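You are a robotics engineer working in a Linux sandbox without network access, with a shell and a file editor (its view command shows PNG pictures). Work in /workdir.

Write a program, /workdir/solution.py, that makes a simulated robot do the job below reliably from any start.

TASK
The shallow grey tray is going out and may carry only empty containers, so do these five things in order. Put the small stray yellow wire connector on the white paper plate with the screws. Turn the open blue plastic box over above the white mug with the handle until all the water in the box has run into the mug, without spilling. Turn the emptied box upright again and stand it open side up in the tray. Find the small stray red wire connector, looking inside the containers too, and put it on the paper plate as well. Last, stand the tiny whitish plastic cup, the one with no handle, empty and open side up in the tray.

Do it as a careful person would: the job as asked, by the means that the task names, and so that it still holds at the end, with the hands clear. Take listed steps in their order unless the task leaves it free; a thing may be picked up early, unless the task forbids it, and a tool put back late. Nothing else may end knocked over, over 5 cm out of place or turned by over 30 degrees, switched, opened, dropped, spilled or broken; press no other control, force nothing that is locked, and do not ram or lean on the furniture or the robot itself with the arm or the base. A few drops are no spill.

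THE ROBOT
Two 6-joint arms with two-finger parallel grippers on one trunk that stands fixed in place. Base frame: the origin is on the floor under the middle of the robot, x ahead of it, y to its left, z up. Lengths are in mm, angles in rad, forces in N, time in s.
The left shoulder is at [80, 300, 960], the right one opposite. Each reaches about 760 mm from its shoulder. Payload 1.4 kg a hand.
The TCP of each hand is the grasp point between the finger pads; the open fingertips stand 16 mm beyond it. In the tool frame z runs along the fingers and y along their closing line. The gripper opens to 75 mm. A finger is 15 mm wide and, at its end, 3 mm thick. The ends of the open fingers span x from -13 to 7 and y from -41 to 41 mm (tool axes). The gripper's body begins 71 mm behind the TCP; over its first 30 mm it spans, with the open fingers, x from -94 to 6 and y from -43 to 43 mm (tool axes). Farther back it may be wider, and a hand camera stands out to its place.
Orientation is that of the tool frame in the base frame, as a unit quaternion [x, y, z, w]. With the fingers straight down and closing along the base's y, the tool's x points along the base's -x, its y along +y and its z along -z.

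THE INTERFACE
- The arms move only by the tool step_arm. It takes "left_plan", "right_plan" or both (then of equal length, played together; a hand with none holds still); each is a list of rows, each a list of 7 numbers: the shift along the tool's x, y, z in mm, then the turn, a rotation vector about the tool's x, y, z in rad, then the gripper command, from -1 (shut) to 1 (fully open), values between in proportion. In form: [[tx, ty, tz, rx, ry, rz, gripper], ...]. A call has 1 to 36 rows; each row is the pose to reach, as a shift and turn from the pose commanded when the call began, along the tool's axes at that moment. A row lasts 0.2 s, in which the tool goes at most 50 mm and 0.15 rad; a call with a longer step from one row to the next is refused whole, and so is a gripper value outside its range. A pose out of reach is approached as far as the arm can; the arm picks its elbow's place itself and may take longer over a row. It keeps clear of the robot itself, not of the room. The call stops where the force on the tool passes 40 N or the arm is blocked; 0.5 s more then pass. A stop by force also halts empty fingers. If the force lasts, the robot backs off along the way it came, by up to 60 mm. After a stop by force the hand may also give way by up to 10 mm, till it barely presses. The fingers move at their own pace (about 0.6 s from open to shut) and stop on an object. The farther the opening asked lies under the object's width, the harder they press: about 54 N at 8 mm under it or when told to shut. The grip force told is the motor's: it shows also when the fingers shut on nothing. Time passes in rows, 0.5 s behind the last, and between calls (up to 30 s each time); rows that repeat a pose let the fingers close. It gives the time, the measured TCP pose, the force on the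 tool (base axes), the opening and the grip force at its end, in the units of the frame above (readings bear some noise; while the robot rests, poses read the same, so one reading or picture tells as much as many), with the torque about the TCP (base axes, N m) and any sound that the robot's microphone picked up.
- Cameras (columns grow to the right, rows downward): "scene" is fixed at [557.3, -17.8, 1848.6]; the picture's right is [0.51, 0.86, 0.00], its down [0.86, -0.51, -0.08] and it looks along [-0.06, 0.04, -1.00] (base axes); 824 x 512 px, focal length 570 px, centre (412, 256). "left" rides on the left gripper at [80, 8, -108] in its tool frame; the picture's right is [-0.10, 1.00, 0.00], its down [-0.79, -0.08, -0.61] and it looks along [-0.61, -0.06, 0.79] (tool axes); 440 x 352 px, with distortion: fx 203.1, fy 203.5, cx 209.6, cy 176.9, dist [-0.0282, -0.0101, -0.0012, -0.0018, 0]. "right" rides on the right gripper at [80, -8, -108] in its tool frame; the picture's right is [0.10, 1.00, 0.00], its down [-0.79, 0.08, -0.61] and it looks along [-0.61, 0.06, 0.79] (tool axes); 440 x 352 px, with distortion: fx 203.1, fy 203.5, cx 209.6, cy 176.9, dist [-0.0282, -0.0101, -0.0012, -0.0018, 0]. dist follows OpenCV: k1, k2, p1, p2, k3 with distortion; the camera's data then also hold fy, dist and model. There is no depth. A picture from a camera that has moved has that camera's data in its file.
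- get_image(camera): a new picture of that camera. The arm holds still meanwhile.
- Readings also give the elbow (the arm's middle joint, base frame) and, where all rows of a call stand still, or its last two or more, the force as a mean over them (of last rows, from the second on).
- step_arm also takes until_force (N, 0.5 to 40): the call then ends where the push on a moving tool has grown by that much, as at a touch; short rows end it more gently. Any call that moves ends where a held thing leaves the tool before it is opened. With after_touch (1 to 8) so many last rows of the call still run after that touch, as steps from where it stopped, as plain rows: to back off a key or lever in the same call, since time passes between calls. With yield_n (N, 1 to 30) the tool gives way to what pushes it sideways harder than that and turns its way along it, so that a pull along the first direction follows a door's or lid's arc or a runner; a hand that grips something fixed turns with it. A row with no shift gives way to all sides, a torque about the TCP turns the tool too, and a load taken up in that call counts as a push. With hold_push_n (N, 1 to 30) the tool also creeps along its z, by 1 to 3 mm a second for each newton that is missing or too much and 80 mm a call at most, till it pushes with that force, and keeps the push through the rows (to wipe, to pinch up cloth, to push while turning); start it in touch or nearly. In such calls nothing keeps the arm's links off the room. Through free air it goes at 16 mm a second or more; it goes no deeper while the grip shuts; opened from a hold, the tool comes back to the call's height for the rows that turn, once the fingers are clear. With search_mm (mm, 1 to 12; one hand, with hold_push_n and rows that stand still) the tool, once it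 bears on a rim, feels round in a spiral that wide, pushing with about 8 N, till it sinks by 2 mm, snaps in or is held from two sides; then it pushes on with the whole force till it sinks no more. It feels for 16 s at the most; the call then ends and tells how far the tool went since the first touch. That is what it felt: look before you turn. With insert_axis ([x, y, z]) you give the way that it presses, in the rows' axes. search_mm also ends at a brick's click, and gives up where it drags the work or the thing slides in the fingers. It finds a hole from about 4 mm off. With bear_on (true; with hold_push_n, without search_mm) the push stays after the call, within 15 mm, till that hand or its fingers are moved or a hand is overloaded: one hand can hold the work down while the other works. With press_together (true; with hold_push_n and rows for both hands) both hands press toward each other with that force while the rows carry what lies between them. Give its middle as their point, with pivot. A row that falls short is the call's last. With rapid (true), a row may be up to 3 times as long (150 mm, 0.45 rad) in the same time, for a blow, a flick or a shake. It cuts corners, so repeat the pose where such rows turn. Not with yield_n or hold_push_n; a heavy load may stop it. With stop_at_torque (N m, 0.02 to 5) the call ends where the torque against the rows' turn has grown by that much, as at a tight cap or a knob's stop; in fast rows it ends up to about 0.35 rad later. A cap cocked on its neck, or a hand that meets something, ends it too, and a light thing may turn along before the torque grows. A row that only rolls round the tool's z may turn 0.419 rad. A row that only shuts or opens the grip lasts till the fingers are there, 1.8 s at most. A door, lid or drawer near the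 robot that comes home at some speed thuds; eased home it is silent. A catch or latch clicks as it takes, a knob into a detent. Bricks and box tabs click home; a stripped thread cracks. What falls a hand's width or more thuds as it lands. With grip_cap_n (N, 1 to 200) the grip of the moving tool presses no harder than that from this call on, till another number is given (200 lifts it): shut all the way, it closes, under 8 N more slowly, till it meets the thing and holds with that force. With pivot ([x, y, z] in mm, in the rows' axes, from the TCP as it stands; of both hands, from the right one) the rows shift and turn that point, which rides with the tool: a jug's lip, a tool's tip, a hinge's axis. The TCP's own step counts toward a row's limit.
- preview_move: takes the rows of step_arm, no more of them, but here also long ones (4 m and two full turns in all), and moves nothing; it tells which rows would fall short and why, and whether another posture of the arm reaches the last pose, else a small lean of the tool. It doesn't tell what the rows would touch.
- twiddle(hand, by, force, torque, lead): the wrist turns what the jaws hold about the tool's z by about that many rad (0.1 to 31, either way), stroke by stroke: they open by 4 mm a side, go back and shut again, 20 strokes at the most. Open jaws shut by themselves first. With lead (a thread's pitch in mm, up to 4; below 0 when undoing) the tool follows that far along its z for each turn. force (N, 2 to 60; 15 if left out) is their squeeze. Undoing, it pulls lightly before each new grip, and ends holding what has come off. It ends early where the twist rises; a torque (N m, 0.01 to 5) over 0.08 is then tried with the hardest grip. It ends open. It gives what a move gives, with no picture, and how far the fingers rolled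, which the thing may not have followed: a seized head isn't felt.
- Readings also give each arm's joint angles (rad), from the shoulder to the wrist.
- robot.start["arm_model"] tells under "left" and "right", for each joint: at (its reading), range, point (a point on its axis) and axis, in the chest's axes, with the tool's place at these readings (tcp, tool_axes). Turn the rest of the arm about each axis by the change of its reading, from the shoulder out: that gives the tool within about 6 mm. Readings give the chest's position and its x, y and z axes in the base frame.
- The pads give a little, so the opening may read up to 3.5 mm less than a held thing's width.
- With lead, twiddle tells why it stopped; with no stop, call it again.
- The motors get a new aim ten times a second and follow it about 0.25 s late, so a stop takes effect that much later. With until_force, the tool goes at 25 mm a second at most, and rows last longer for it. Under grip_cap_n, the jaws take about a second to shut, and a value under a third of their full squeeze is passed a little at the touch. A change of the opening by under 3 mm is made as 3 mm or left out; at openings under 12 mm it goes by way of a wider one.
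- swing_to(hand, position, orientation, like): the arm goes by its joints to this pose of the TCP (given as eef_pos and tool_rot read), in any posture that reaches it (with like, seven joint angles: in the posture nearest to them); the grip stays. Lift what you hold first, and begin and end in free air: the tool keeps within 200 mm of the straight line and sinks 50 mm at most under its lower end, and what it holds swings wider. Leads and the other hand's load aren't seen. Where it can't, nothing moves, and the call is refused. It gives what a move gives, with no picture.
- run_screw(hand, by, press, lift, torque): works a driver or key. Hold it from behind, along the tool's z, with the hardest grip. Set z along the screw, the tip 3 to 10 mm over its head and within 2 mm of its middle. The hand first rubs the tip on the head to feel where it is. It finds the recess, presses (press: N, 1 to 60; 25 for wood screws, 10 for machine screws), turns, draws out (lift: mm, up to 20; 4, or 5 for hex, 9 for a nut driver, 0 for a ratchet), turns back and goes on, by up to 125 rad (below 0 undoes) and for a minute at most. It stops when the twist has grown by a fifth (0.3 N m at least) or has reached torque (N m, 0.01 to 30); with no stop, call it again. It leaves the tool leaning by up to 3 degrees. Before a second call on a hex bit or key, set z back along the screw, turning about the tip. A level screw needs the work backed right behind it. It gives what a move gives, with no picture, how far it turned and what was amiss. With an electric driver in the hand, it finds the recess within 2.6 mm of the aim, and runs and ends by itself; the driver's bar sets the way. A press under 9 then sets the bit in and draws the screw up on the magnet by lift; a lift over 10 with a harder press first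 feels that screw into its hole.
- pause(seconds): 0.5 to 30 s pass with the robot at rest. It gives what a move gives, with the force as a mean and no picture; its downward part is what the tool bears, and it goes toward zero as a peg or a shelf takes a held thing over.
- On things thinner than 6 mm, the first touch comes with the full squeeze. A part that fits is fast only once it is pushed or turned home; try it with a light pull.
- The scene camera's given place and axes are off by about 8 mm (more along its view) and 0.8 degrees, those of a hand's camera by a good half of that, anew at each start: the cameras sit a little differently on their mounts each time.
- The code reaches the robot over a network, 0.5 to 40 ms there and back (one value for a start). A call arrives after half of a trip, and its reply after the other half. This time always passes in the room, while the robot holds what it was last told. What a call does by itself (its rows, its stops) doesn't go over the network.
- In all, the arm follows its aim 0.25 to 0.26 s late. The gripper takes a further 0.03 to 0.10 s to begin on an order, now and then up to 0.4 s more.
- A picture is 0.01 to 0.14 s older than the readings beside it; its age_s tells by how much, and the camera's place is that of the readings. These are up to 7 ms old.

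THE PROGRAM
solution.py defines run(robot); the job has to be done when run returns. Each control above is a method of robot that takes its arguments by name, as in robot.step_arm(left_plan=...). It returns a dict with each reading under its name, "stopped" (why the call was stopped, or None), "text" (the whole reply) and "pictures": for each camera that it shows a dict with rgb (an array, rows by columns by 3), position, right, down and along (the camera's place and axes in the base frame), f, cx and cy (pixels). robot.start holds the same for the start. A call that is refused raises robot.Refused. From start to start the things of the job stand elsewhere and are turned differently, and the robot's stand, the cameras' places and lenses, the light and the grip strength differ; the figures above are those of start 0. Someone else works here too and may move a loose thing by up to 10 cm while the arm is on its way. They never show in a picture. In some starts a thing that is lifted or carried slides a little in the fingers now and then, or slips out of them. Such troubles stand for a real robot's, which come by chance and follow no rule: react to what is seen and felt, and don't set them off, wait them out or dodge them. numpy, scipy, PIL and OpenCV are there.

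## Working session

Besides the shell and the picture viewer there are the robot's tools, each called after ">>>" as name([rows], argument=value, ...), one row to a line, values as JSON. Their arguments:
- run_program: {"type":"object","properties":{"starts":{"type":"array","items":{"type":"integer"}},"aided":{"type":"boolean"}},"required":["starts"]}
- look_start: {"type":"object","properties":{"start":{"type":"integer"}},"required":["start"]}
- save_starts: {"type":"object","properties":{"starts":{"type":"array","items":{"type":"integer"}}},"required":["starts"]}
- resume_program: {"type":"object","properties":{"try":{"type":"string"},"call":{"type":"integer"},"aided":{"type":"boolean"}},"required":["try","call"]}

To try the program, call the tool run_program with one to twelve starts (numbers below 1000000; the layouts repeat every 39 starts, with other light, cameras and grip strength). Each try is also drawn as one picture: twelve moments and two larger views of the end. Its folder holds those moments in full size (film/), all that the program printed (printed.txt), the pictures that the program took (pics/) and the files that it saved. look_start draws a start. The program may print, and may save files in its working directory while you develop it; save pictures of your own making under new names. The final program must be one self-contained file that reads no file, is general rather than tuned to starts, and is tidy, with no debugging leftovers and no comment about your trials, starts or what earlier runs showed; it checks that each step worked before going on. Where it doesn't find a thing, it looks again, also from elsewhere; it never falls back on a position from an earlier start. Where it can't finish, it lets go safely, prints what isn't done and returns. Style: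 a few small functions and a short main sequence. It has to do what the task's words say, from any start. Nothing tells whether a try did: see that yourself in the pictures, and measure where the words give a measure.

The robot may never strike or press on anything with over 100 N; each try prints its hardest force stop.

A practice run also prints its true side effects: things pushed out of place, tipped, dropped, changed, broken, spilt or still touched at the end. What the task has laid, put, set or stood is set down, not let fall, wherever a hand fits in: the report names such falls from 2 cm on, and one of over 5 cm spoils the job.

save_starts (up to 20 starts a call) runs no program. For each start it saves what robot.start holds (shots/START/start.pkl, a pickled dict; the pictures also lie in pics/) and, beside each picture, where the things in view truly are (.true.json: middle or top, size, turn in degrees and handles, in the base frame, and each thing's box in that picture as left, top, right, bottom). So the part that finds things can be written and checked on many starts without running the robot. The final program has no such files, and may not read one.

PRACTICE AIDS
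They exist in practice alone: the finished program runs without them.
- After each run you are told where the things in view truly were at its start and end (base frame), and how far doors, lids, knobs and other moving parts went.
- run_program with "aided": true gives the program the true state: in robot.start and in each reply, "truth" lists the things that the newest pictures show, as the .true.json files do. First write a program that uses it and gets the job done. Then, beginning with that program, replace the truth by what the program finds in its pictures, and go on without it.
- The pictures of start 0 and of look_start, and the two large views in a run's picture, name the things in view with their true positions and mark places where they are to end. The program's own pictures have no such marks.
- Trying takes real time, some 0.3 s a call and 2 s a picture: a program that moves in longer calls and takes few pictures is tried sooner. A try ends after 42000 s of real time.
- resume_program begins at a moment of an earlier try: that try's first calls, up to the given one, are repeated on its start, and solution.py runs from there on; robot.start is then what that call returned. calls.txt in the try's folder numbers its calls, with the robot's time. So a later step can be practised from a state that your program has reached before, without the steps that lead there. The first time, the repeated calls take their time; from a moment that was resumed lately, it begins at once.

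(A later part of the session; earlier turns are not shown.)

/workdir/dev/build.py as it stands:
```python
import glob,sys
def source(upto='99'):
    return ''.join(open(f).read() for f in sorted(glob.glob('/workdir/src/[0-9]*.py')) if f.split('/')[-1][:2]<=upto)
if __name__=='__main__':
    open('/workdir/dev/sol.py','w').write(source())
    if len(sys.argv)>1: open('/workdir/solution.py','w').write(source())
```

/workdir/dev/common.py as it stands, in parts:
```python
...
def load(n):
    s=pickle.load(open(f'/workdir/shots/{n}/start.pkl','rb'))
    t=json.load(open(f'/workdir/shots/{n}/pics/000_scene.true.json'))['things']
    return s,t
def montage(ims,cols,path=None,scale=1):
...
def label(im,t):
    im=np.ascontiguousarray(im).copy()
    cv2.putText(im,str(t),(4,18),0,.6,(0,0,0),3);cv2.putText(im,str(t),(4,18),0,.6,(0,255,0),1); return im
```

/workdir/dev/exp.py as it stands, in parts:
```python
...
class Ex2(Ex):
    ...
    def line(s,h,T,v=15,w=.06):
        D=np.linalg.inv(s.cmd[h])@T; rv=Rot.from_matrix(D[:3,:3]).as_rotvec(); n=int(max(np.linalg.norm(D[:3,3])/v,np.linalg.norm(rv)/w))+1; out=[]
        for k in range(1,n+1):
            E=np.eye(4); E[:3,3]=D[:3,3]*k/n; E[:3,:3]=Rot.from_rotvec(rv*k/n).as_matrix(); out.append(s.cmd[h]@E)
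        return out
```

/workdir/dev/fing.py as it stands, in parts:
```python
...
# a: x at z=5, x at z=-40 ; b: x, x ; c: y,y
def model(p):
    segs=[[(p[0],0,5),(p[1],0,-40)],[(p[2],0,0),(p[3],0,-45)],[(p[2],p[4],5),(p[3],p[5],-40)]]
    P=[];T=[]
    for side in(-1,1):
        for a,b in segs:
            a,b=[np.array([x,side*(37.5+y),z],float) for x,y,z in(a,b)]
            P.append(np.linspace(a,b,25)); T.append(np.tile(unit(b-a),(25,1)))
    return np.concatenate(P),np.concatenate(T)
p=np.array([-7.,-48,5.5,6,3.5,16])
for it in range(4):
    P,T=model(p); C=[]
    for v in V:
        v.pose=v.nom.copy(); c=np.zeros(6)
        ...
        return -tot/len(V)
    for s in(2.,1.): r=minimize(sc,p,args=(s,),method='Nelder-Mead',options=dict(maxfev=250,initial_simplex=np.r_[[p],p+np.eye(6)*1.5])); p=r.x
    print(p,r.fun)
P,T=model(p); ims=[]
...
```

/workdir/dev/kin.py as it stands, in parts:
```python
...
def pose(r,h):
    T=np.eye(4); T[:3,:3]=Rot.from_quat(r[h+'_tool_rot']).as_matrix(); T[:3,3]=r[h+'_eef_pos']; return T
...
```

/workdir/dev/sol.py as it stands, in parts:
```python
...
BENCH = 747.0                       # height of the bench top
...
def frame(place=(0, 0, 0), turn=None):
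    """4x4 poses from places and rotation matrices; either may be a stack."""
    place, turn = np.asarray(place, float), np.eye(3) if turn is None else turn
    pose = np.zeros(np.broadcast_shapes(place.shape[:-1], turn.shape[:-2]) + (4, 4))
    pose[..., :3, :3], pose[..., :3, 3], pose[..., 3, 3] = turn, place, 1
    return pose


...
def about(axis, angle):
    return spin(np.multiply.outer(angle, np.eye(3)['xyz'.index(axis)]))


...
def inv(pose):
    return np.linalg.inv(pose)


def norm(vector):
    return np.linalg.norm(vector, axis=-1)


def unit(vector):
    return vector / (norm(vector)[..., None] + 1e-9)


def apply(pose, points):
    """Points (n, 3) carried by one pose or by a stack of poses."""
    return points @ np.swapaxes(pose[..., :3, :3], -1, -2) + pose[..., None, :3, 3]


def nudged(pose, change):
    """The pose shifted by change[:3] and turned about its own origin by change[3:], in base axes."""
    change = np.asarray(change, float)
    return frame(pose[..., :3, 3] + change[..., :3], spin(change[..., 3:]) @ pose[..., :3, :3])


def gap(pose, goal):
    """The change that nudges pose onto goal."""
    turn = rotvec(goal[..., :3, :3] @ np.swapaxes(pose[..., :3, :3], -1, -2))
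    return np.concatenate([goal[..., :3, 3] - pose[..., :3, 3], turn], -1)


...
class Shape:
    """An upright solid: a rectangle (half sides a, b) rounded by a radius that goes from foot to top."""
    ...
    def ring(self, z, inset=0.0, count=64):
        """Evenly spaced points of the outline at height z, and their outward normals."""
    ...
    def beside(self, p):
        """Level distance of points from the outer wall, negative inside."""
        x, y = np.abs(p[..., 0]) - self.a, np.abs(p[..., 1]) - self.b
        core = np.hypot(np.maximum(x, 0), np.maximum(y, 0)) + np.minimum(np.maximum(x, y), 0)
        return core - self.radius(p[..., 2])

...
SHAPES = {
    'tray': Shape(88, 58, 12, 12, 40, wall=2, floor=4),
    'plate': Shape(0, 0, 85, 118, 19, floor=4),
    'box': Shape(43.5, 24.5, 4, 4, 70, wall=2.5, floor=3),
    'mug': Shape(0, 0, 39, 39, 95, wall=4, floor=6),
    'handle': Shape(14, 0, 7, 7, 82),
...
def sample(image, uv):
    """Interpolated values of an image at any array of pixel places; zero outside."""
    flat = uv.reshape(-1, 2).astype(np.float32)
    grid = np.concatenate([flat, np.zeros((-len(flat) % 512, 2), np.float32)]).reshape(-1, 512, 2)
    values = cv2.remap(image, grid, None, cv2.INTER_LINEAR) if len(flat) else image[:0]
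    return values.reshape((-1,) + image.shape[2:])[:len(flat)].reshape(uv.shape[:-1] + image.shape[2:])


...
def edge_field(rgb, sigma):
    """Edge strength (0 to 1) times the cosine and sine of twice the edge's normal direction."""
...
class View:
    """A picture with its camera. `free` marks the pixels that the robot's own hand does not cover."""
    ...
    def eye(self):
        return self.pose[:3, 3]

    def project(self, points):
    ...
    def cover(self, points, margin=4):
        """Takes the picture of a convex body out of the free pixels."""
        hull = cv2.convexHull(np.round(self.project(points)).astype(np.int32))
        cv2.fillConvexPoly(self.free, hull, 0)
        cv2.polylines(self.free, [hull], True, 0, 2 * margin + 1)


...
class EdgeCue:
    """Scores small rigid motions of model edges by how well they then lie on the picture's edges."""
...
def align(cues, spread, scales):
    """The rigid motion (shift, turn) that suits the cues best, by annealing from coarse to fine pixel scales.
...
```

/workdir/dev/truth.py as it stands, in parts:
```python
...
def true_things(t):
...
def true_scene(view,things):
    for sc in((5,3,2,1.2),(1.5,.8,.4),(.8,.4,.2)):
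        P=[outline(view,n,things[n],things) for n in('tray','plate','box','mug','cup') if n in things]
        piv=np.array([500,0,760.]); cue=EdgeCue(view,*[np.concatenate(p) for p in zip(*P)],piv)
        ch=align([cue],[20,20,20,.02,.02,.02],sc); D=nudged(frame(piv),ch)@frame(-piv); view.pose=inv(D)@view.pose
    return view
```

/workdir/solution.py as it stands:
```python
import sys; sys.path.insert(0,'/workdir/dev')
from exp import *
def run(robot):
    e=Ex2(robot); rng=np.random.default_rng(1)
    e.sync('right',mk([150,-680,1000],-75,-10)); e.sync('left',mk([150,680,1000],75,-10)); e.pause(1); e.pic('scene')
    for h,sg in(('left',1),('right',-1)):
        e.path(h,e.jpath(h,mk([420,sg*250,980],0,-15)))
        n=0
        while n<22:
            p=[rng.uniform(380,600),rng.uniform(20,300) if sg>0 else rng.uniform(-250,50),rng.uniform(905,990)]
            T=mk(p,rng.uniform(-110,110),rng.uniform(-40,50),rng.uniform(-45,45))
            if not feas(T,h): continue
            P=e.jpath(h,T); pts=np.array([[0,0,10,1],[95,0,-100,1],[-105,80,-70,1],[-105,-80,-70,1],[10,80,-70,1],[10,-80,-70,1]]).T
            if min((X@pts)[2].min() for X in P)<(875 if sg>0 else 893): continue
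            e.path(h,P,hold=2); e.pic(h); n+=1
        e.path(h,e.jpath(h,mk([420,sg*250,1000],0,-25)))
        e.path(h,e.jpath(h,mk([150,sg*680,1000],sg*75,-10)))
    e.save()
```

View /workdir/out/a.png

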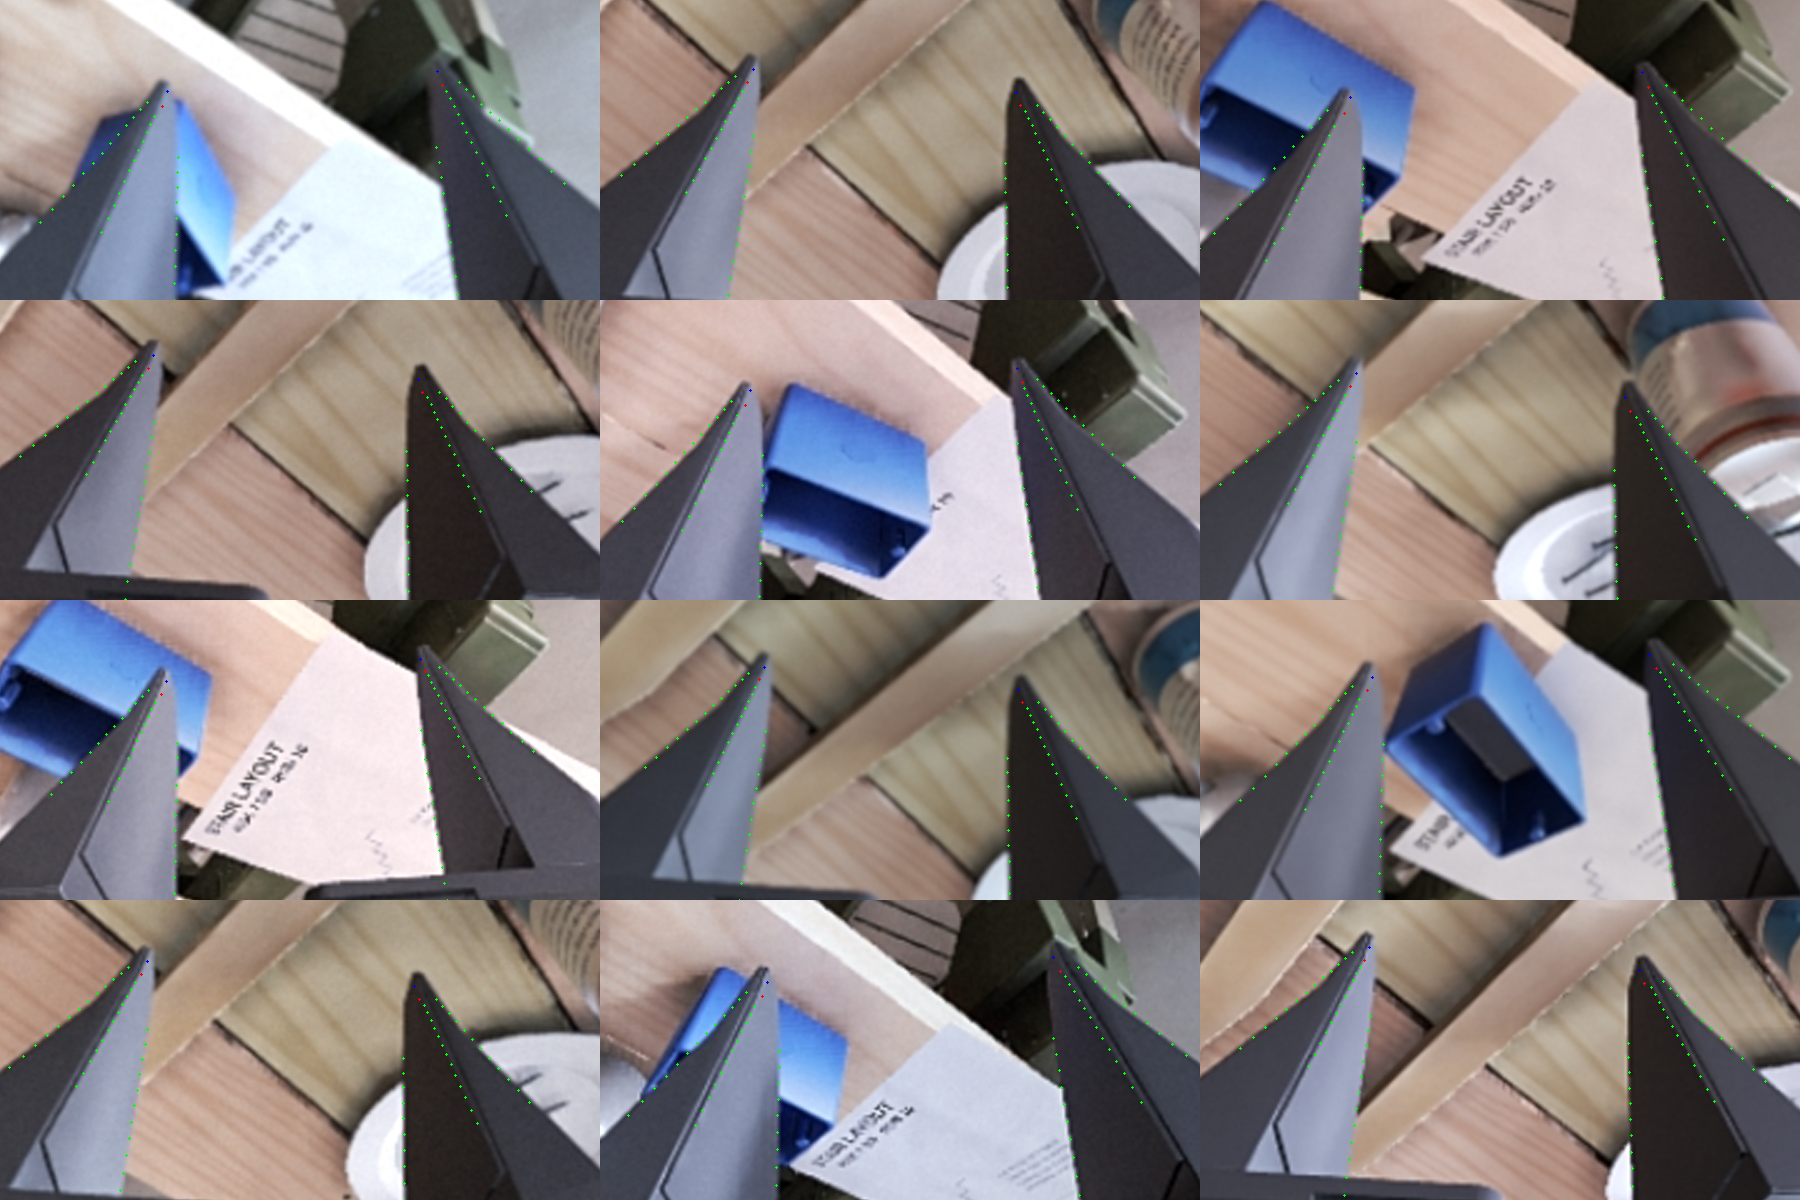

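```bash
cd /workdir/dev; python3 - <<'E'
s=open('fing.py').read()
a=s.index('def model'); b=s.index('for it in')
s=s[:a]+'''def model(p):
    Z=[p[12],5,-10,-25,-40]; far=p[0:5]; near=np.interp(Z,[-40,16],[p[6],p[5]]); th=p[7:12]
    lines=[np.c_[far,np.zeros(5),Z],np.c_[near,np.zeros(5),Z],np.c_[near,th,Z]]
    segs=[(l[i],l[i+1]) for l in lines for i in range(4)]+[(lines[0][0],lines[1][0]),(lines[1][0],lines[2][0])]
    P=[];T=[]
    for side in(-1,1):
        for a,b in segs:
            a,b=[np.array([x,side*(37.5+y),z],float) for x,y,z in(a,b)]
            P.append(np.linspace(a,b,8)[1:-1]); T.append(np.tile(unit(b-a),(6,1)))
    return np.concatenate(P),np.concatenate(T)
p=np.array([-8,-15,-24.5,-34,-43.5,4,10,2.5,3.5,6,9.5,14.5,16])
'''+s[b:].replace('np.eye(6)*1.5','np.eye(13)*1.').replace('maxfev=250','maxfev=500')
open('fing.py','w').write(s)
E
time python3 fing.py
```

```text
{75.2, 75.1, 75.0, 74.9}
mean [ 0.89 -0.03 -0.22 -0.    0.02 -0.  ] sd [3.54 2.92 4.25 0.01 0.01 0.01]
[ -6.45 -14.87 -25.14 -33.81 -42.02   5.29   9.44   2.95   4.19   5.54   9.79  14.97  15.57] -0.5304968357086182
mean [ 0.09 -0.1   0.04 -0.    0.   -0.  ] sd [3.52 2.91 4.3  0.01 0.01 0.  ]
[ -6.61 -14.53 -25.21 -33.77 -41.77   5.49   9.15   2.92   4.22   5.61   9.93  15.29  15.46] -0.5320403575897217
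mean [ 0.03 -0.1   0.02 -0.    0.   -0.  ] sd [3.52 2.91 4.27 0.01 0.01 0.01]
[ -6.31 -14.54 -24.84 -34.08 -41.57   5.54   9.09   2.93   4.18   5.62   9.94  15.42  15.42] -0.5319502949714661
mean [ 0.   -0.11  0.07 -0.    0.   -0.  ] sd [3.52 2.91 4.28 0.01 0.01 0.01]
[ -6.31 -14.53 -25.05 -34.05 -41.64   5.58   9.07   2.89   4.12   5.59  10.03  15.44  15.38] -0.5319068431854248
real	0m57.762s
user	1m6.444s
sys	0m1.851s
```

View /workdir/out/a.png

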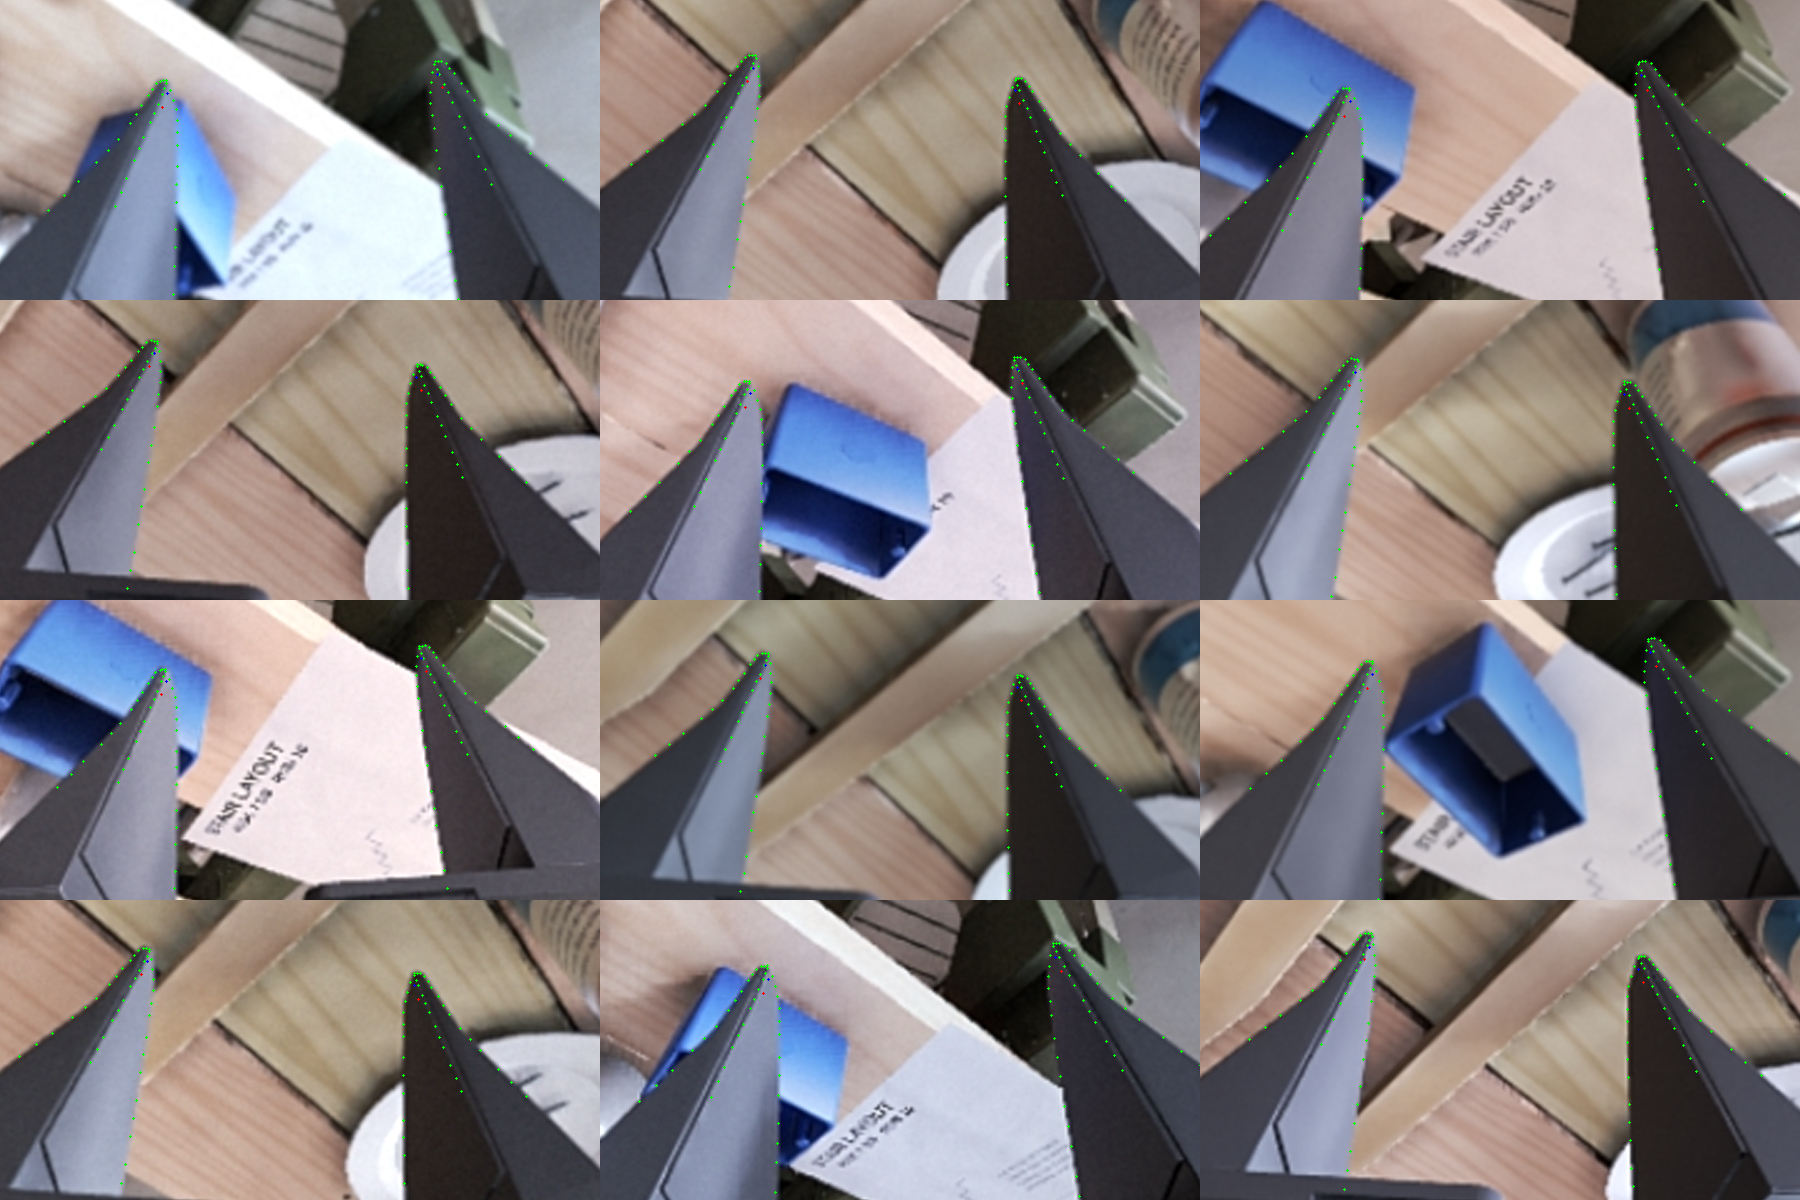

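```bash
cd /workdir; cat > src/30_hand.py <<'E'


# ---------------------------------------------------------------- the hand's shape (tool frame)

OPEN = 75.0
FINGER = np.array([                 # z, x from, x to, thickness
    [15.4, -6.3, 5.6, 2.9], [5, -14.5, 6.3, 4.1], [-10, -25, 7.2, 5.6], [-25, -34, 8.1, 10], [-40, -41.6, 9.1, 15.4],
    [-60, -62, 10, 25], [-72, -96, 10, 28], [-92, -96, 10, 28]])


def block(low, high):
    return np.array([[x, y, z] for x in (low[0], high[0]) for y in (low[1], high[1]) for z in (low[2], high[2])], float)


def finger_edges(width):
    """Points and tangents of the fingers' edges that the hand's own camera sees."""
    z, far, near, thick = FINGER[:5].T
    lines = [np.c_[far, 0 * z, z], np.c_[near, 0 * z, z], np.c_[near, thick, z]]
    lines.append(np.array([line[0] for line in lines]))
    lines = [(line + [0, width / 2, 0]) * [1, side, 1] for line in lines for side in (-1, 1)]
    points = np.concatenate([np.linspace(a, b, 8)[1:-1] for line in lines for a, b in zip(line, line[1:])])
    return points, np.repeat(unit(np.concatenate([np.diff(line, axis=0) for line in lines])), 6, axis=0)


def cover_hand(view, tool, width):
    """Marks the pixels of a hand picture that show the hand itself."""
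    for side in (-1, 1):
        for part in (FINGER[:4], FINGER[3:]):
            corners = [[x, side * (width / 2 + t), z] for z, *xs, thick in part for x in xs for t in (0, thick)]
            view.cover(apply(tool, np.array(corners)), margin=2)
    view.cover(apply(tool, block((-96, -width / 2 - 28, -92), (10, width / 2 + 28, -67))))
    view.cover(apply(tool, block((-96, -52, -150), (10, 52, -90))))


def hand_points(width):
    """Points all over the fingers, the gripper's body, the camera and the wrist."""
    z = np.array([15.4, 7, -2, -12, -25, -40, -56, -72, -92])
    x0, x1, thick = (np.interp(-z, -FINGER[:, 0], FINGER[:, i]) for i in (1, 2, 3))
    points = [[x, side * (width / 2 + t), z[i]] for i in range(len(z)) for side in (-1, 1)
              for x in np.linspace(x0[i], x1[i], 2 + (i + 1) // 3) for t in (0, thick[i])]
    points += [[x, y, -70] for x in (-94, -60, -27, 8) for y in (-30, -10, 10, 30)]
    points += [[x, y, -110] for x in (-94, -44, 6) for y in (-50, 50)]
    points += [[-44 + 36 * np.cos(a), 36 * np.sin(a), z] for a in np.arange(6) * np.pi / 3 for z in (-145, -190)]
    points += [[x, 0, -132] for x in (20, 45)] + list(block((70, -20, -140), (106, 20, -104)))
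    return np.array(points, float)


def find_mount(views, width):
    """Where a camera truly sits on its hand, from pictures of the fingers that are posed in the tool frame."""
    mount = views[0].pose
    for scales in ((3, 2, 1.2), (1.2, 0.6, 0.3)):
        for view in views:
            view.pose = mount
        cues = [EdgeCue(view, *finger_edges(width), np.zeros(3)) for view in views]
        mount = inv(nudged(np.eye(4), align(cues, [4, 4, 4, 0.008, 0.008, 0.008], scales))) @ mount
    return mount
E
cd dev; python3 build.py; cat > t.py <<'E'
from truth import *; from common import *; import kin
np.set_printoptions(precision=2,suppress=True,linewidth=200)
for run in('007_start0','007_start3'):
  L=pickle.load(open(f'../runs/{run}/log.pkl','rb'))
  for h in('left','right'):
    C=[]
    for k,a,r in L:
        if k!='pic': last=r
        elif a==h:
            v=View(r['pictures'][h]); v.pose=nom=inv(kin.pose(last,h))@v.pose; m=find_mount([v],75)
            C.append(gap(np.eye(4),m@inv(nom)))
    C=np.array(C); print(run,h,C.mean(0),C.std(0),np.abs(C-np.median(C,0)).max(0))
E
python3 t.py; grep -n "" ../runs/007_start0/calls.txt | head -20; python3 - <<'E'
import pickle
L=pickle.load(open('/workdir/runs/007_start0/log.pkl','rb'))
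r=L[5][2]; print({k:v for k,v in r.items() if k not in('pictures','truth')})
for k,a,r in L:
    if k=='pic': print(r['text'],{c:{k:v for k,v in p.items() if k!='rgb'} for c,p in r['pictures'].items()}); break
E
```

```text
007_start0 left [ 1.88 -1.72  1.06 -0.    0.   -0.01] [0.47 0.3  0.54 0.   0.   0.  ] [0.77 0.87 1.07 0.01 0.01 0.01]
007_start0 right [-1.81  1.65  4.54  0.    0.01  0.  ] [0.92 0.87 0.49 0.   0.   0.  ] [2.27 2.12 1.07 0.01 0.01 0.01]
007_start3 left [-0.5  -2.29 -1.65 -0.    0.   -0.  ] [0.43 0.3  0.5  0.   0.   0.  ] [1.03 0.63 1.14 0.   0.01 0.01]
007_start3 right [ 3.62  2.16 -2.82  0.    0.   -0.  ] [0.79 1.18 0.7  0.   0.   0.  ] [1.77 1.78 2.02 0.01 0.01 0.01]
1:1 1.6 s swing_to
2:2 3.2 s swing_to
3:3 4.7 s pause
4:4 4.8 s get_image
5:5 9.1 s step_arm
6:6 10.7 s step_arm
7:7 10.7 s get_image
8:8 14.6 s step_arm
9:9 14.6 s get_image
10:10 17.2 s step_arm
11:11 17.2 s get_image
12:12 20.6 s step_arm
13:13 20.6 s get_image
14:14 25.5 s step_arm
15:15 25.6 s get_image
16:16 29.9 s step_arm
17:17 29.9 s get_image
18:18 32.7 s step_arm
19:19 32.7 s get_image
20:20 35.1 s step_arm
{'stopped': None, 'text': "time: 9.1\nleft_eef_pos: [420.5, 250.6, 976.6]\nleft_tool_rot: [-0.001, 0.992, -0.002, 0.127]\nleft_ft_force: [1.5, 0.7, 1.5]\nleft_torque: [-0.02, 0.04, -0.05]\nleft_grip_width: 75.0\nleft_gripper_force: 0.0\nleft_joint angles: [0.134, 0.283, 0.0, 1.499, 1.105, 1.6, 0.131]\nleft_elbow: [153.1, 287.3, 1213.0]\nright_eef_pos: [148.4, -680.3, 1001.7]\nright_tool_rot: [0.61, 0.787, -0.058, 0.071]\nright_ft_force: [-0.6, 3.8, -2.6]\nright_torque: [-0.05, 0.01, -0.02]\nright_grip_width: 75.0\nright_gripper_force: 0.0\nright_joint angles: [-1.339, 0.485, 0.0, 1.117, 1.356, 1.573, -0.021]\nright_elbow: [92.9, -438.9, 1193.9]\nleft joints allow a turn about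 the tool's z of: [2.269, -1.92]\nchest position: [-0.0, 0.1, 960.0]\nchest axes: [[1.0, 0.0, 0.0], [0.0, 1.0, 0.0], [0.0, 0.0, 1.0]]", 'time': 9.1, 'left_eef_pos': [420.5, 250.6, 976.6], 'left_tool_rot': [-0.001, 0.992, -0.002, 0.127], 'left_ft_force': [1.5, 0.7, 1.5], 'left_torque': [-0.02, 0.04, -0.05], 'left_grip_width': 75.0, 'left_gripper_force': 0.0, 'left_joint angles': [0.134, 0.283, 0.0, 1.499, 1.105, 1.6, 0.131], 'left_elbow': [153.1, 287.3, 1213.0], 'right_eef_pos': [148.4, -680.3, 1001.7], 'right_tool_rot': [0.61, 0.787, -0.058, 0.071], 'right_ft_force': [-0.6, 3.8, -2.6], 'right_torque': [-0.05, 0.01, -0.02], 'right_grip_width': 75.0, 'right_gripper_force': 0.0, 'right_joint angles': [-1.339, 0.485, 0.0, 1.117, 1.356, 1.573, -0.021], 'right_elbow': [92.9, -438.9, 1193.9], "left joints allow a turn about the tool's z of": [2.269, -1.92], 'chest position': [-0.0, 0.1, 960.0], 'chest axes': [[1.0, 0.0, 0.0], [0.0, 1.0, 0.0], [0.0, 0.0, 1.0]]}
taken {'scene': {'position': array([ 557.3,  -17.8, 1848.6]), 'right': array([0.5123, 0.8588, 0.    ]), 'down': array([ 0.8563, -0.5109, -0.0753]), 'along': array([-0.0647,  0.0386, -0.9972]), 'f': 569.8, 'cx': 412.0, 'cy': 256.0, 'age_s': 0.138}}
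```

```bash
cd /workdir/dev; cat > t.py <<'E'
from truth import *; from common import *
import pickle
np.set_printoptions(precision=2,suppress=True,linewidth=200)
ims=[];S=[]
for n in range(39):
    s,t=load(n); th=true_things(t); v=true_scene(View(s['pictures']['scene']),th); S.append(v.pose)
    G=np.dstack(np.meshgrid(np.arange(250,780,1.8),np.arange(-330,420,1.8),indexing='ij')); P=np.dstack([G,np.full(G.shape[:2],780)])
    ims.append(label(sample(v.rgb,v.project(P)),n))
pickle.dump(S,open('scene_poses.pkl','wb'))
montage(ims[1:17],4,'../out/a.png')
E
python3 t.py
```

```text
(no output)
```

View /workdir/out/a.png

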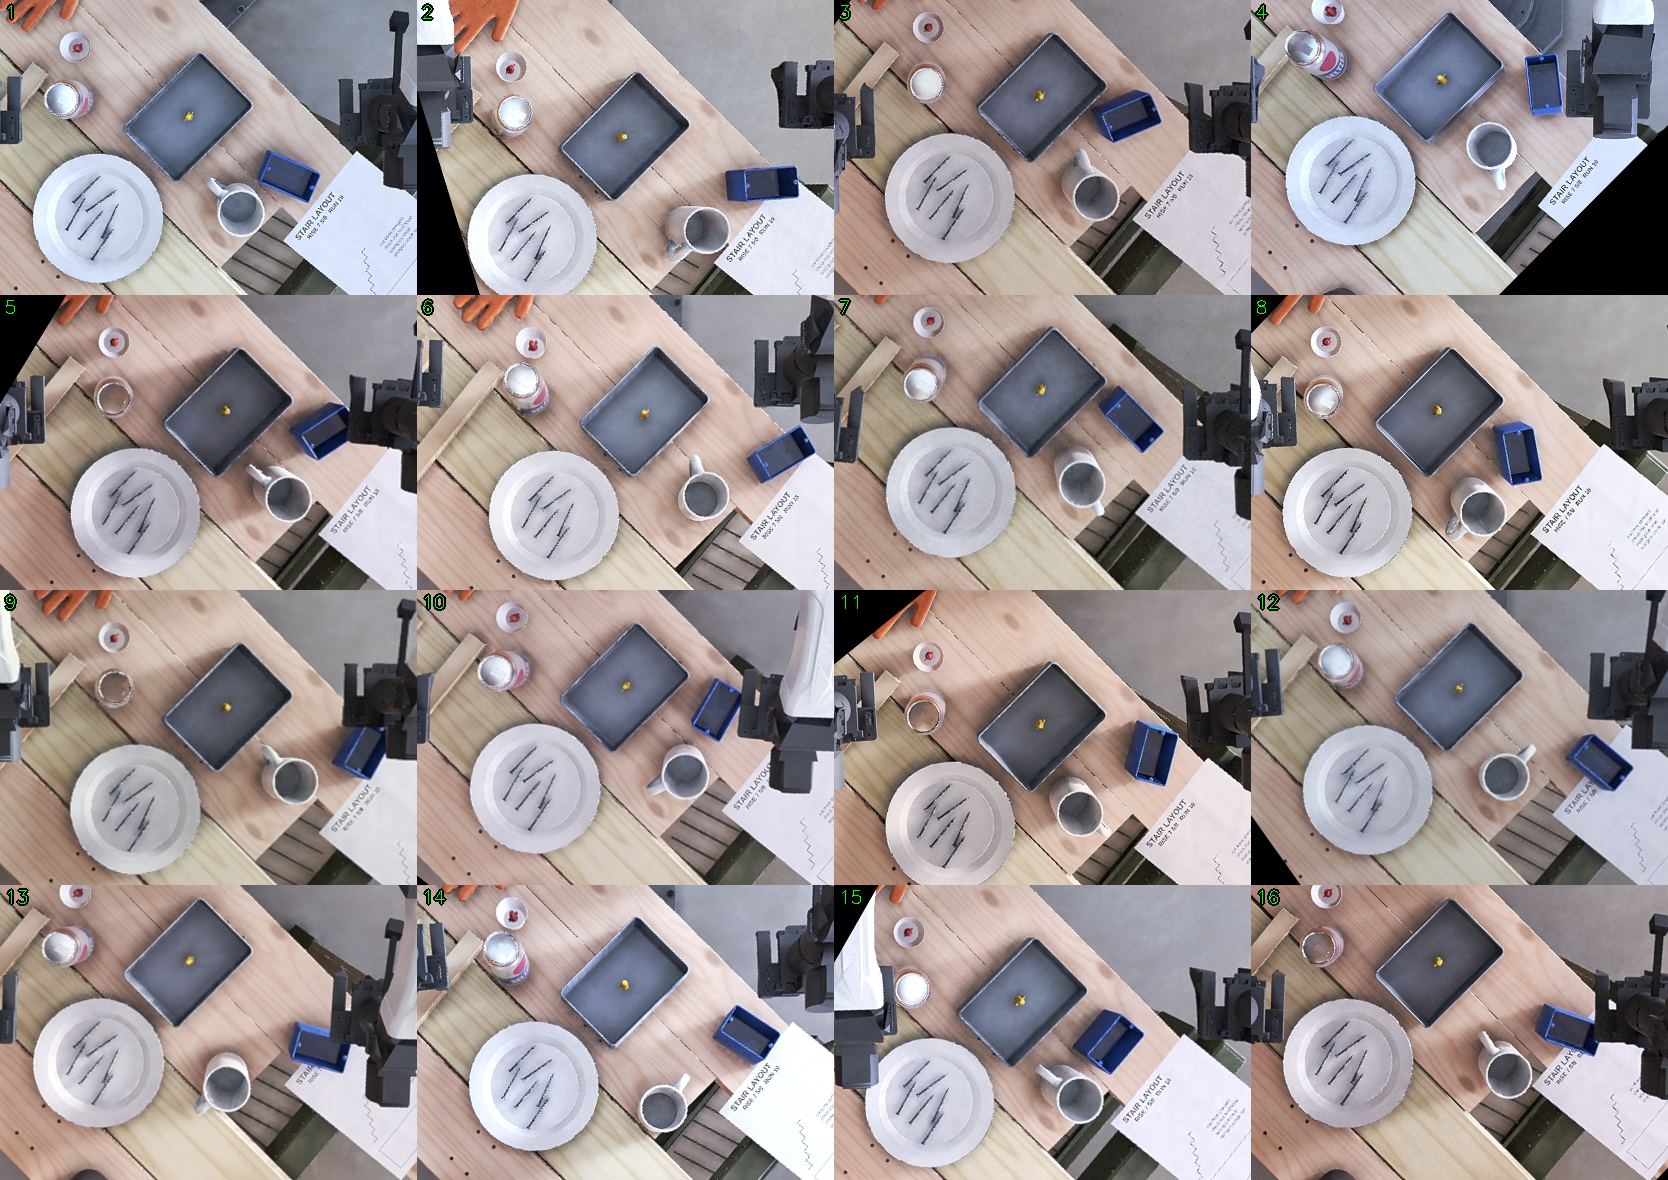

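```bash
cd /workdir; cat > src/27_find.py <<'E'


# ---------------------------------------------------------------- finding things from above

CELL = 2.0
GRID = np.dstack(np.meshgrid(np.arange(160, 900, CELL), np.arange(-520, 560, CELL)))
LOOKS = {                           # the outline at the top, its colour, how deep that reaches, the turns to try
    'plate': (SHAPES['plate'], 'pale', (4, 50), 1),
    'tray': (SHAPES['tray'], 'grey', (4, 30), 45),
    'box': (SHAPES['box'], 'blue', (1, 5), 30),
    'mug': (SHAPES['mug'], 'neutral', (1, 30), 1),
    'cup': (SHAPES['cup'], 'pale', (2, 12), 1),
    'can': (Shape(0, 0, 27, 27, 122, wall=3), None, (0, 1), 1),
}


def ramp(value, low, high):
    return np.clip((value - low) / (high - low), 0, 1)


def tints(rgb, white):
    """How much (0 to 1) each pixel has each of the colours that matter."""
    r, g, b = np.moveaxis(np.log((rgb + 10.0) / (white + 10.0)).astype(np.float32), -1, 0)
    neutral = ramp(r - b, 0.2, 0.08) * ramp(b - r, 0.5, 0.3)
    return {'neutral': neutral, 'pale': neutral * ramp(g, -0.6, -0.3), 'grey': neutral * ramp(g, -0.2, -0.4),
            'blue': ramp(b - r, 0.35, 0.7), 'yellow': ramp(g - b, 0.25, 0.7) * ramp(r - g, 0.6, 0.4) * ramp(r - g, -0.1, 0),
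            'red': ramp(r - g, 0.4, 0.8) * ramp(g - b, 0.35, 0.2),
            'bench': np.maximum(ramp(r - b, 0.08, 0.18) * ramp(r, -0.45, -0.25) * ramp(r - g, 0.55, 0.35), ramp(g, -0.3, -0.1))}


def from_above(view, image, height):
    """An image of this view laid out on GRID, true to scale at a height over the bench."""
    return sample(image, view.project(np.dstack([GRID, np.full(GRID.shape[:2], BENCH + height)])))


def search(view, name, colours, taken):
    """The likeliest pose of a container, where none of the taken things stands, and its score."""
    shape, colour, depth, turns = LOOKS[name]
    field = edge_field(from_above(view, view.rgb, shape.height), 0.9)
    tint = from_above(view, colours[colour] if colour else view.free, shape.height)
    half = int(shape.reach / CELL) + 3
    cells = np.dstack([*np.mgrid[-half:half + 1, -half:half + 1][::-1] * CELL, np.full((2 * half + 1,) * 2, shape.height)])
    ground = np.dstack([GRID, np.full(GRID.shape[:2], BENCH + 200)])
    room = np.ones(GRID.shape[:2], bool)
    for other, pose in taken.items():
        side = SHAPES[other].beside(apply(inv(pose), ground))
        room &= (side > 15) | ((side < -15) & (other == 'tray') & (name in ('box', 'cup')))
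    best = (-1, None)
    for angle in np.arange(turns) * np.pi / turns:
        side = shape.beside(cells @ about('z', angle))
        down, right = np.gradient(side / CELL)
        rim, inside = np.exp(-((side + shape.wall / 2) / (1.2 + shape.wall / 2)) ** 2), (-side > depth[0]) & (-side < depth[1])
        score = sum(cv2.filter2D(image, -1, kernel) for image, kernel in (
            (field[..., 0], rim * (right ** 2 - down ** 2) / rim.sum()), (field[..., 1], rim * 2 * right * down / rim.sum())))
        score = score * cv2.filter2D(tint, -1, inside / inside.sum()) * room
        at = np.unravel_index(score.argmax(), score.shape)
        best = max(best, (score[at], frame([*GRID[at], BENCH], about('z', angle))), key=lambda found: found[0])
    return best
E
cd dev; python3 build.py; cat > t.py <<'E'
from truth import *; from common import *
import pickle,time
np.set_printoptions(precision=2,suppress=True,linewidth=200)
S=pickle.load(open('scene_poses.pkl','rb')); R={}
for n in range(39):
    s,t=load(n); th=true_things(t); v=View(s['pictures']['scene']); v.pose=S[n]; t0=time.time()
    white=np.median(sample(v.rgb,v.project(apply(th['plate'],SHAPES['plate'].ring(19,10)[0]))),0); col=tints(v.rgb,white); taken={}; line=f'{n} {white}'
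    for name in LOOKS:
        sc,p=search(v,name,col,taken); 
        if name not in th: line+=f' {name} ??'; taken[name]=p; continue
        d=norm(p[:2,3]-th[name][:2,3]); sc2,p2=search(v,name,col,{**taken,'mug' if name!='mug' else 'box':p} if name not in('plate','tray') else {**taken,'plate':p})
        taken[name]=p; line+=f' | {name} {sc:.2f}/{sc2:.2f} {d:.0f}'
    print(line)
E
time python3 t.py
```

```text
0 [207.5 195.5 201.5] | plate 0.64/0.12 1 | tray 0.55/0.21 1 | box 0.51/0.05 1 | mug 0.58/0.30 1 | cup 0.45/0.37 0 | can 0.38/0.37 1
1 [210. 222. 244.] | plate 0.66/0.16 1 | tray 0.53/0.27 1 | box 0.54/0.04 2 | mug 0.52/0.31 2 | cup 0.37/0.35 97 | can 0.39/0.43 138
2 [217. 220. 233.] | plate 0.65/0.15 0 | tray 0.61/0.16 1 | box 0.44/0.08 3 | mug 0.55/0.25 2 | cup 0.41/0.35 80 | can 0.41/0.39 75
3 [192. 187. 196.] | plate 0.63/0.18 0 | tray 0.57/0.18 0 | box 0.50/0.04 2 | mug 0.57/0.27 2 | cup 0.56/0.40 101 | can 0.46/0.42 95
4 [205.  219.  244.5] | plate 0.69/0.09 1 | tray 0.48/0.26 1 | box 0.42/0.04 1 | mug 0.56/0.36 1 | cup 0.39/0.24 0 | can 0.43/0.43 442
5 [195.5 193.5 205. ] | plate 0.61/0.15 1 | tray 0.59/0.24 0 | box 0.27/0.06 2 | mug 0.57/0.29 2 | cup 0.42/0.25 0 | can 0.47/0.41 419
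6 [218. 217. 225.] | plate 0.65/0.15 1 | tray 0.55/0.23 0 | box 0.44/0.05 3 | mug 0.54/0.26 1 | cup 0.44/0.43 70 | can 0.39/0.42 65
7 [197.5 199.  209.5] | plate 0.63/0.18 0 | tray 0.54/0.23 0 | box 0.38/0.05 2 | mug 0.56/0.25 2 | cup 0.50/0.40 112 | can 0.46/0.43 410
8 [206. 204. 212.] | plate 0.63/0.16 1 | tray 0.60/0.16 2 | box 0.48/0.07 2 | mug 0.53/0.27 3 | cup 0.41/0.37 0 | can 0.43/0.42 417
9 [191.5 190.5 195.5] | plate 0.61/0.14 1 | tray 0.60/0.18 0 | box 0.20/0.05 6 | mug 0.55/0.32 2 | cup 0.38/0.32 0 | can 0.52/0.41 436
10 [209.  207.5 219. ] | plate 0.64/0.12 0 | tray 0.52/0.20 0 | box 0.46/0.05 2 | mug 0.55/0.35 2 | cup 0.44/0.32 101 | can 0.45/0.41 423
11 [199.5 189.5 193.5] | plate 0.62/0.21 0 | tray 0.58/0.19 1 | box 0.50/0.08 3 | mug 0.55/0.21 2 | cup 0.39/0.36 1 | can 0.47/0.43 416
12 [184.5 189.5 202.5] | plate 0.66/0.12 0 | tray 0.55/0.23 0 | box 0.48/0.04 3 | mug 0.56/0.36 2 | cup 0.45/0.44 1 | can 0.44/0.43 436
13 [199.  195.5 202. ] | plate 0.65/0.13 1 | tray 0.59/0.19 1 | box 0.36/0.06 1 | mug 0.55/0.36 3 | cup 0.43/0.39 2 | can 0.49/0.46 419
14 [211. 216. 232.] | plate 0.70/0.14 0 | tray 0.58/0.26 0 | box 0.47/0.08 2 | mug 0.58/0.27 4 | cup 0.41/0.34 1 | can 0.32/0.39 58
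15 [219. 219. 232.] | plate 0.59/0.14 1 | tray 0.61/0.20 1 | box 0.49/0.07 2 | mug 0.58/0.31 3 | cup 0.55/0.36 102 | can 0.45/0.44 92
16 [186.  179.  188.5] | plate 0.63/0.15 1 | tray 0.61/0.19 1 | box 0.36/0.06 2 | mug 0.59/0.25 2 | cup 0.44/0.28 0 | can 0.45/0.43 420
17 [195.5 194.  205.5] | plate 0.64/0.18 1 | tray 0.64/0.15 1 | box 0.45/0.08 1 | mug 0.55/0.28 2 | cup 0.54/0.39 92 | can 0.47/0.42 86
18 [201.  202.5 209. ] | plate 0.65/0.13 0 | tray 0.58/0.16 0 | box 0.45/0.04 2 | mug 0.56/0.33 1 | cup 0.43/0.28 1 | can 0.44/0.43 412
19 [207.  206.5 215.5] | plate 0.61/0.15 0 | tray 0.59/0.17 0 | box 0.46/0.08 1 | mug 0.57/0.28 3 | cup 0.39/0.35 1 | can 0.43/0.41 3
20 [182. 180. 190.] | plate 0.51/0.13 2 | tray 0.62/0.14 0 | box 0.45/0.08 3 | mug 0.54/0.37 3 | cup 0.52/0.34 83 | can 0.45/0.44 432
21 [198.  198.  205.5] | plate 0.61/0.15 1 | tray 0.60/0.23 1 | box 0.46/0.04 2 | mug 0.56/0.33 4 | cup 0.56/0.40 94 | can 0.47/0.47 87
22 [194.  193.5 206.5] | plate 0.70/0.10 0 | tray 0.54/0.24 0 | box 0.24/0.02 0 | mug 0.61/0.33 2 | cup 0.45/0.27 1 | can 0.42/0.42 436
23 [196.  192.  201.5] | plate 0.68/0.19 0 | tray 0.58/0.20 0 | box 0.45/0.06 3 | mug 0.56/0.23 3 | cup 0.42/0.33 1 | can 0.35/0.42 2
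24 [193.  189.5 199. ] | plate 0.67/0.13 1 | tray 0.59/0.26 0 | box 0.32/0.05 3 | mug 0.57/0.33 1 | cup 0.39/0.31 0 | can 0.39/0.45 0
25 [210.  208.5 220. ] | plate 0.65/0.14 1 | tray 0.54/0.20 1 | box 0.41/0.03 3 | mug 0.54/0.40 3 | cup 0.45/0.42 0 | can 0.47/0.41 431
26 [199. 208. 224.] | plate 0.62/0.12 0 | tray 0.59/0.21 0 | box 0.46/0.04 1 | mug 0.55/0.28 1 | cup 0.54/0.40 105 | can 0.47/0.46 97
27 [194.5 189.  198. ] | plate 0.67/0.15 0 | tray 0.58/0.21 1 | box 0.52/0.06 2 | mug 0.58/0.24 2 | cup 0.42/0.36 1 | can 0.44/0.43 408
28 [198. 192. 201.] | plate 0.69/0.11 1 | tray 0.53/0.18 1 | box 0.31/0.05 5 | mug 0.58/0.27 2 | cup 0.42/0.26 0 | can 0.46/0.42 64
29 [186. 188. 201.] | plate 0.70/0.18 0 | tray 0.55/0.19 0 | box 0.47/0.04 2 | mug 0.58/0.25 2 | cup 0.43/0.31 1 | can 0.43/0.42 60
30 [195.5 186.  195.5] | plate 0.69/0.13 0 | tray 0.60/0.28 0 | box 0.48/0.05 4 | mug 0.60/0.29 2 | cup 0.47/0.24 1 | can 0.34/0.39 112
31 [190.5 190.  199. ] | plate 0.66/0.12 0 | tray 0.55/0.24 0 | box 0.13/0.04 3 | mug 0.57/0.36 2 | cup 0.39/0.30 1 | can 0.48/0.43 418
32 [183.5 182.  189.5] | plate 0.62/0.13 2 | tray 0.61/0.21 0 | box 0.28/0.06 1 | mug 0.59/0.27 2 | cup 0.42/0.26 1 | can 0.47/0.41 415
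33 [214.5 205.5 210. ] | plate 0.66/0.14 0 | tray 0.55/0.22 1 | box 0.50/0.07 2 | mug 0.54/0.27 1 | cup 0.37/0.28 1 | can 0.45/0.44 418
34 [209. 200. 205.] | plate 0.61/0.17 1 | tray 0.61/0.16 1 | box 0.51/0.05 2 | mug 0.56/0.33 2 | cup 0.44/0.35 0 | can 0.49/0.44 420
35 [175. 174. 182.] | plate 0.62/0.12 1 | tray 0.57/0.28 2 | box 0.44/0.04 2 | mug 0.58/0.28 1 | cup 0.43/0.36 0 | can 0.49/0.45 421
36 [207. 205. 216.] | plate 0.67/0.14 0 | tray 0.57/0.21 0 | box 0.29/0.05 1 | mug 0.56/0.29 0 | cup 0.43/0.40 103 | can 0.40/0.43 98
37 [200. 202. 216.] | plate 0.64/0.20 0 | tray 0.60/0.20 0 | box 0.38/0.04 1 | mug 0.56/0.36 2 | cup 0.48/0.40 99 | can 0.49/0.43 420
38 [194. 190. 199.] | plate 0.66/0.13 1 | tray 0.63/0.16 0 | box 0.47/0.09 3 | mug 0.56/0.30 3 | cup 0.56/0.38 90 | can 0.46/0.46 82
real	2m54.421s
user	2m54.581s
sys	0m0.712s
```

```bash
cd /workdir/dev; cat > t.py <<'E'
from truth import *; from common import *
import pickle,time
S=pickle.load(open('scene_poses.pkl','rb')); ims=[]
for n in range(0,39):
    s,t=load(n); th=true_things(t); v=View(s['pictures']['scene']); v.pose=S[n]; o=[]
    for name in('can','cup'):
        G=np.dstack(np.meshgrid(np.arange(-55,55,1.),np.arange(-55,55,1.))); P=np.dstack([G,np.full(G.shape[:2],SHAPES[name].height)])+th[name][:3,3]
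        o.append(sample(v.rgb,v.project(P)))
    ims.append(label(np.hstack(o),n))
montage(ims,7,'../out/a.png')
E
time python3 t.py
```

```text
real	0m0.554s
user	0m0.672s
sys	0m0.072s
```

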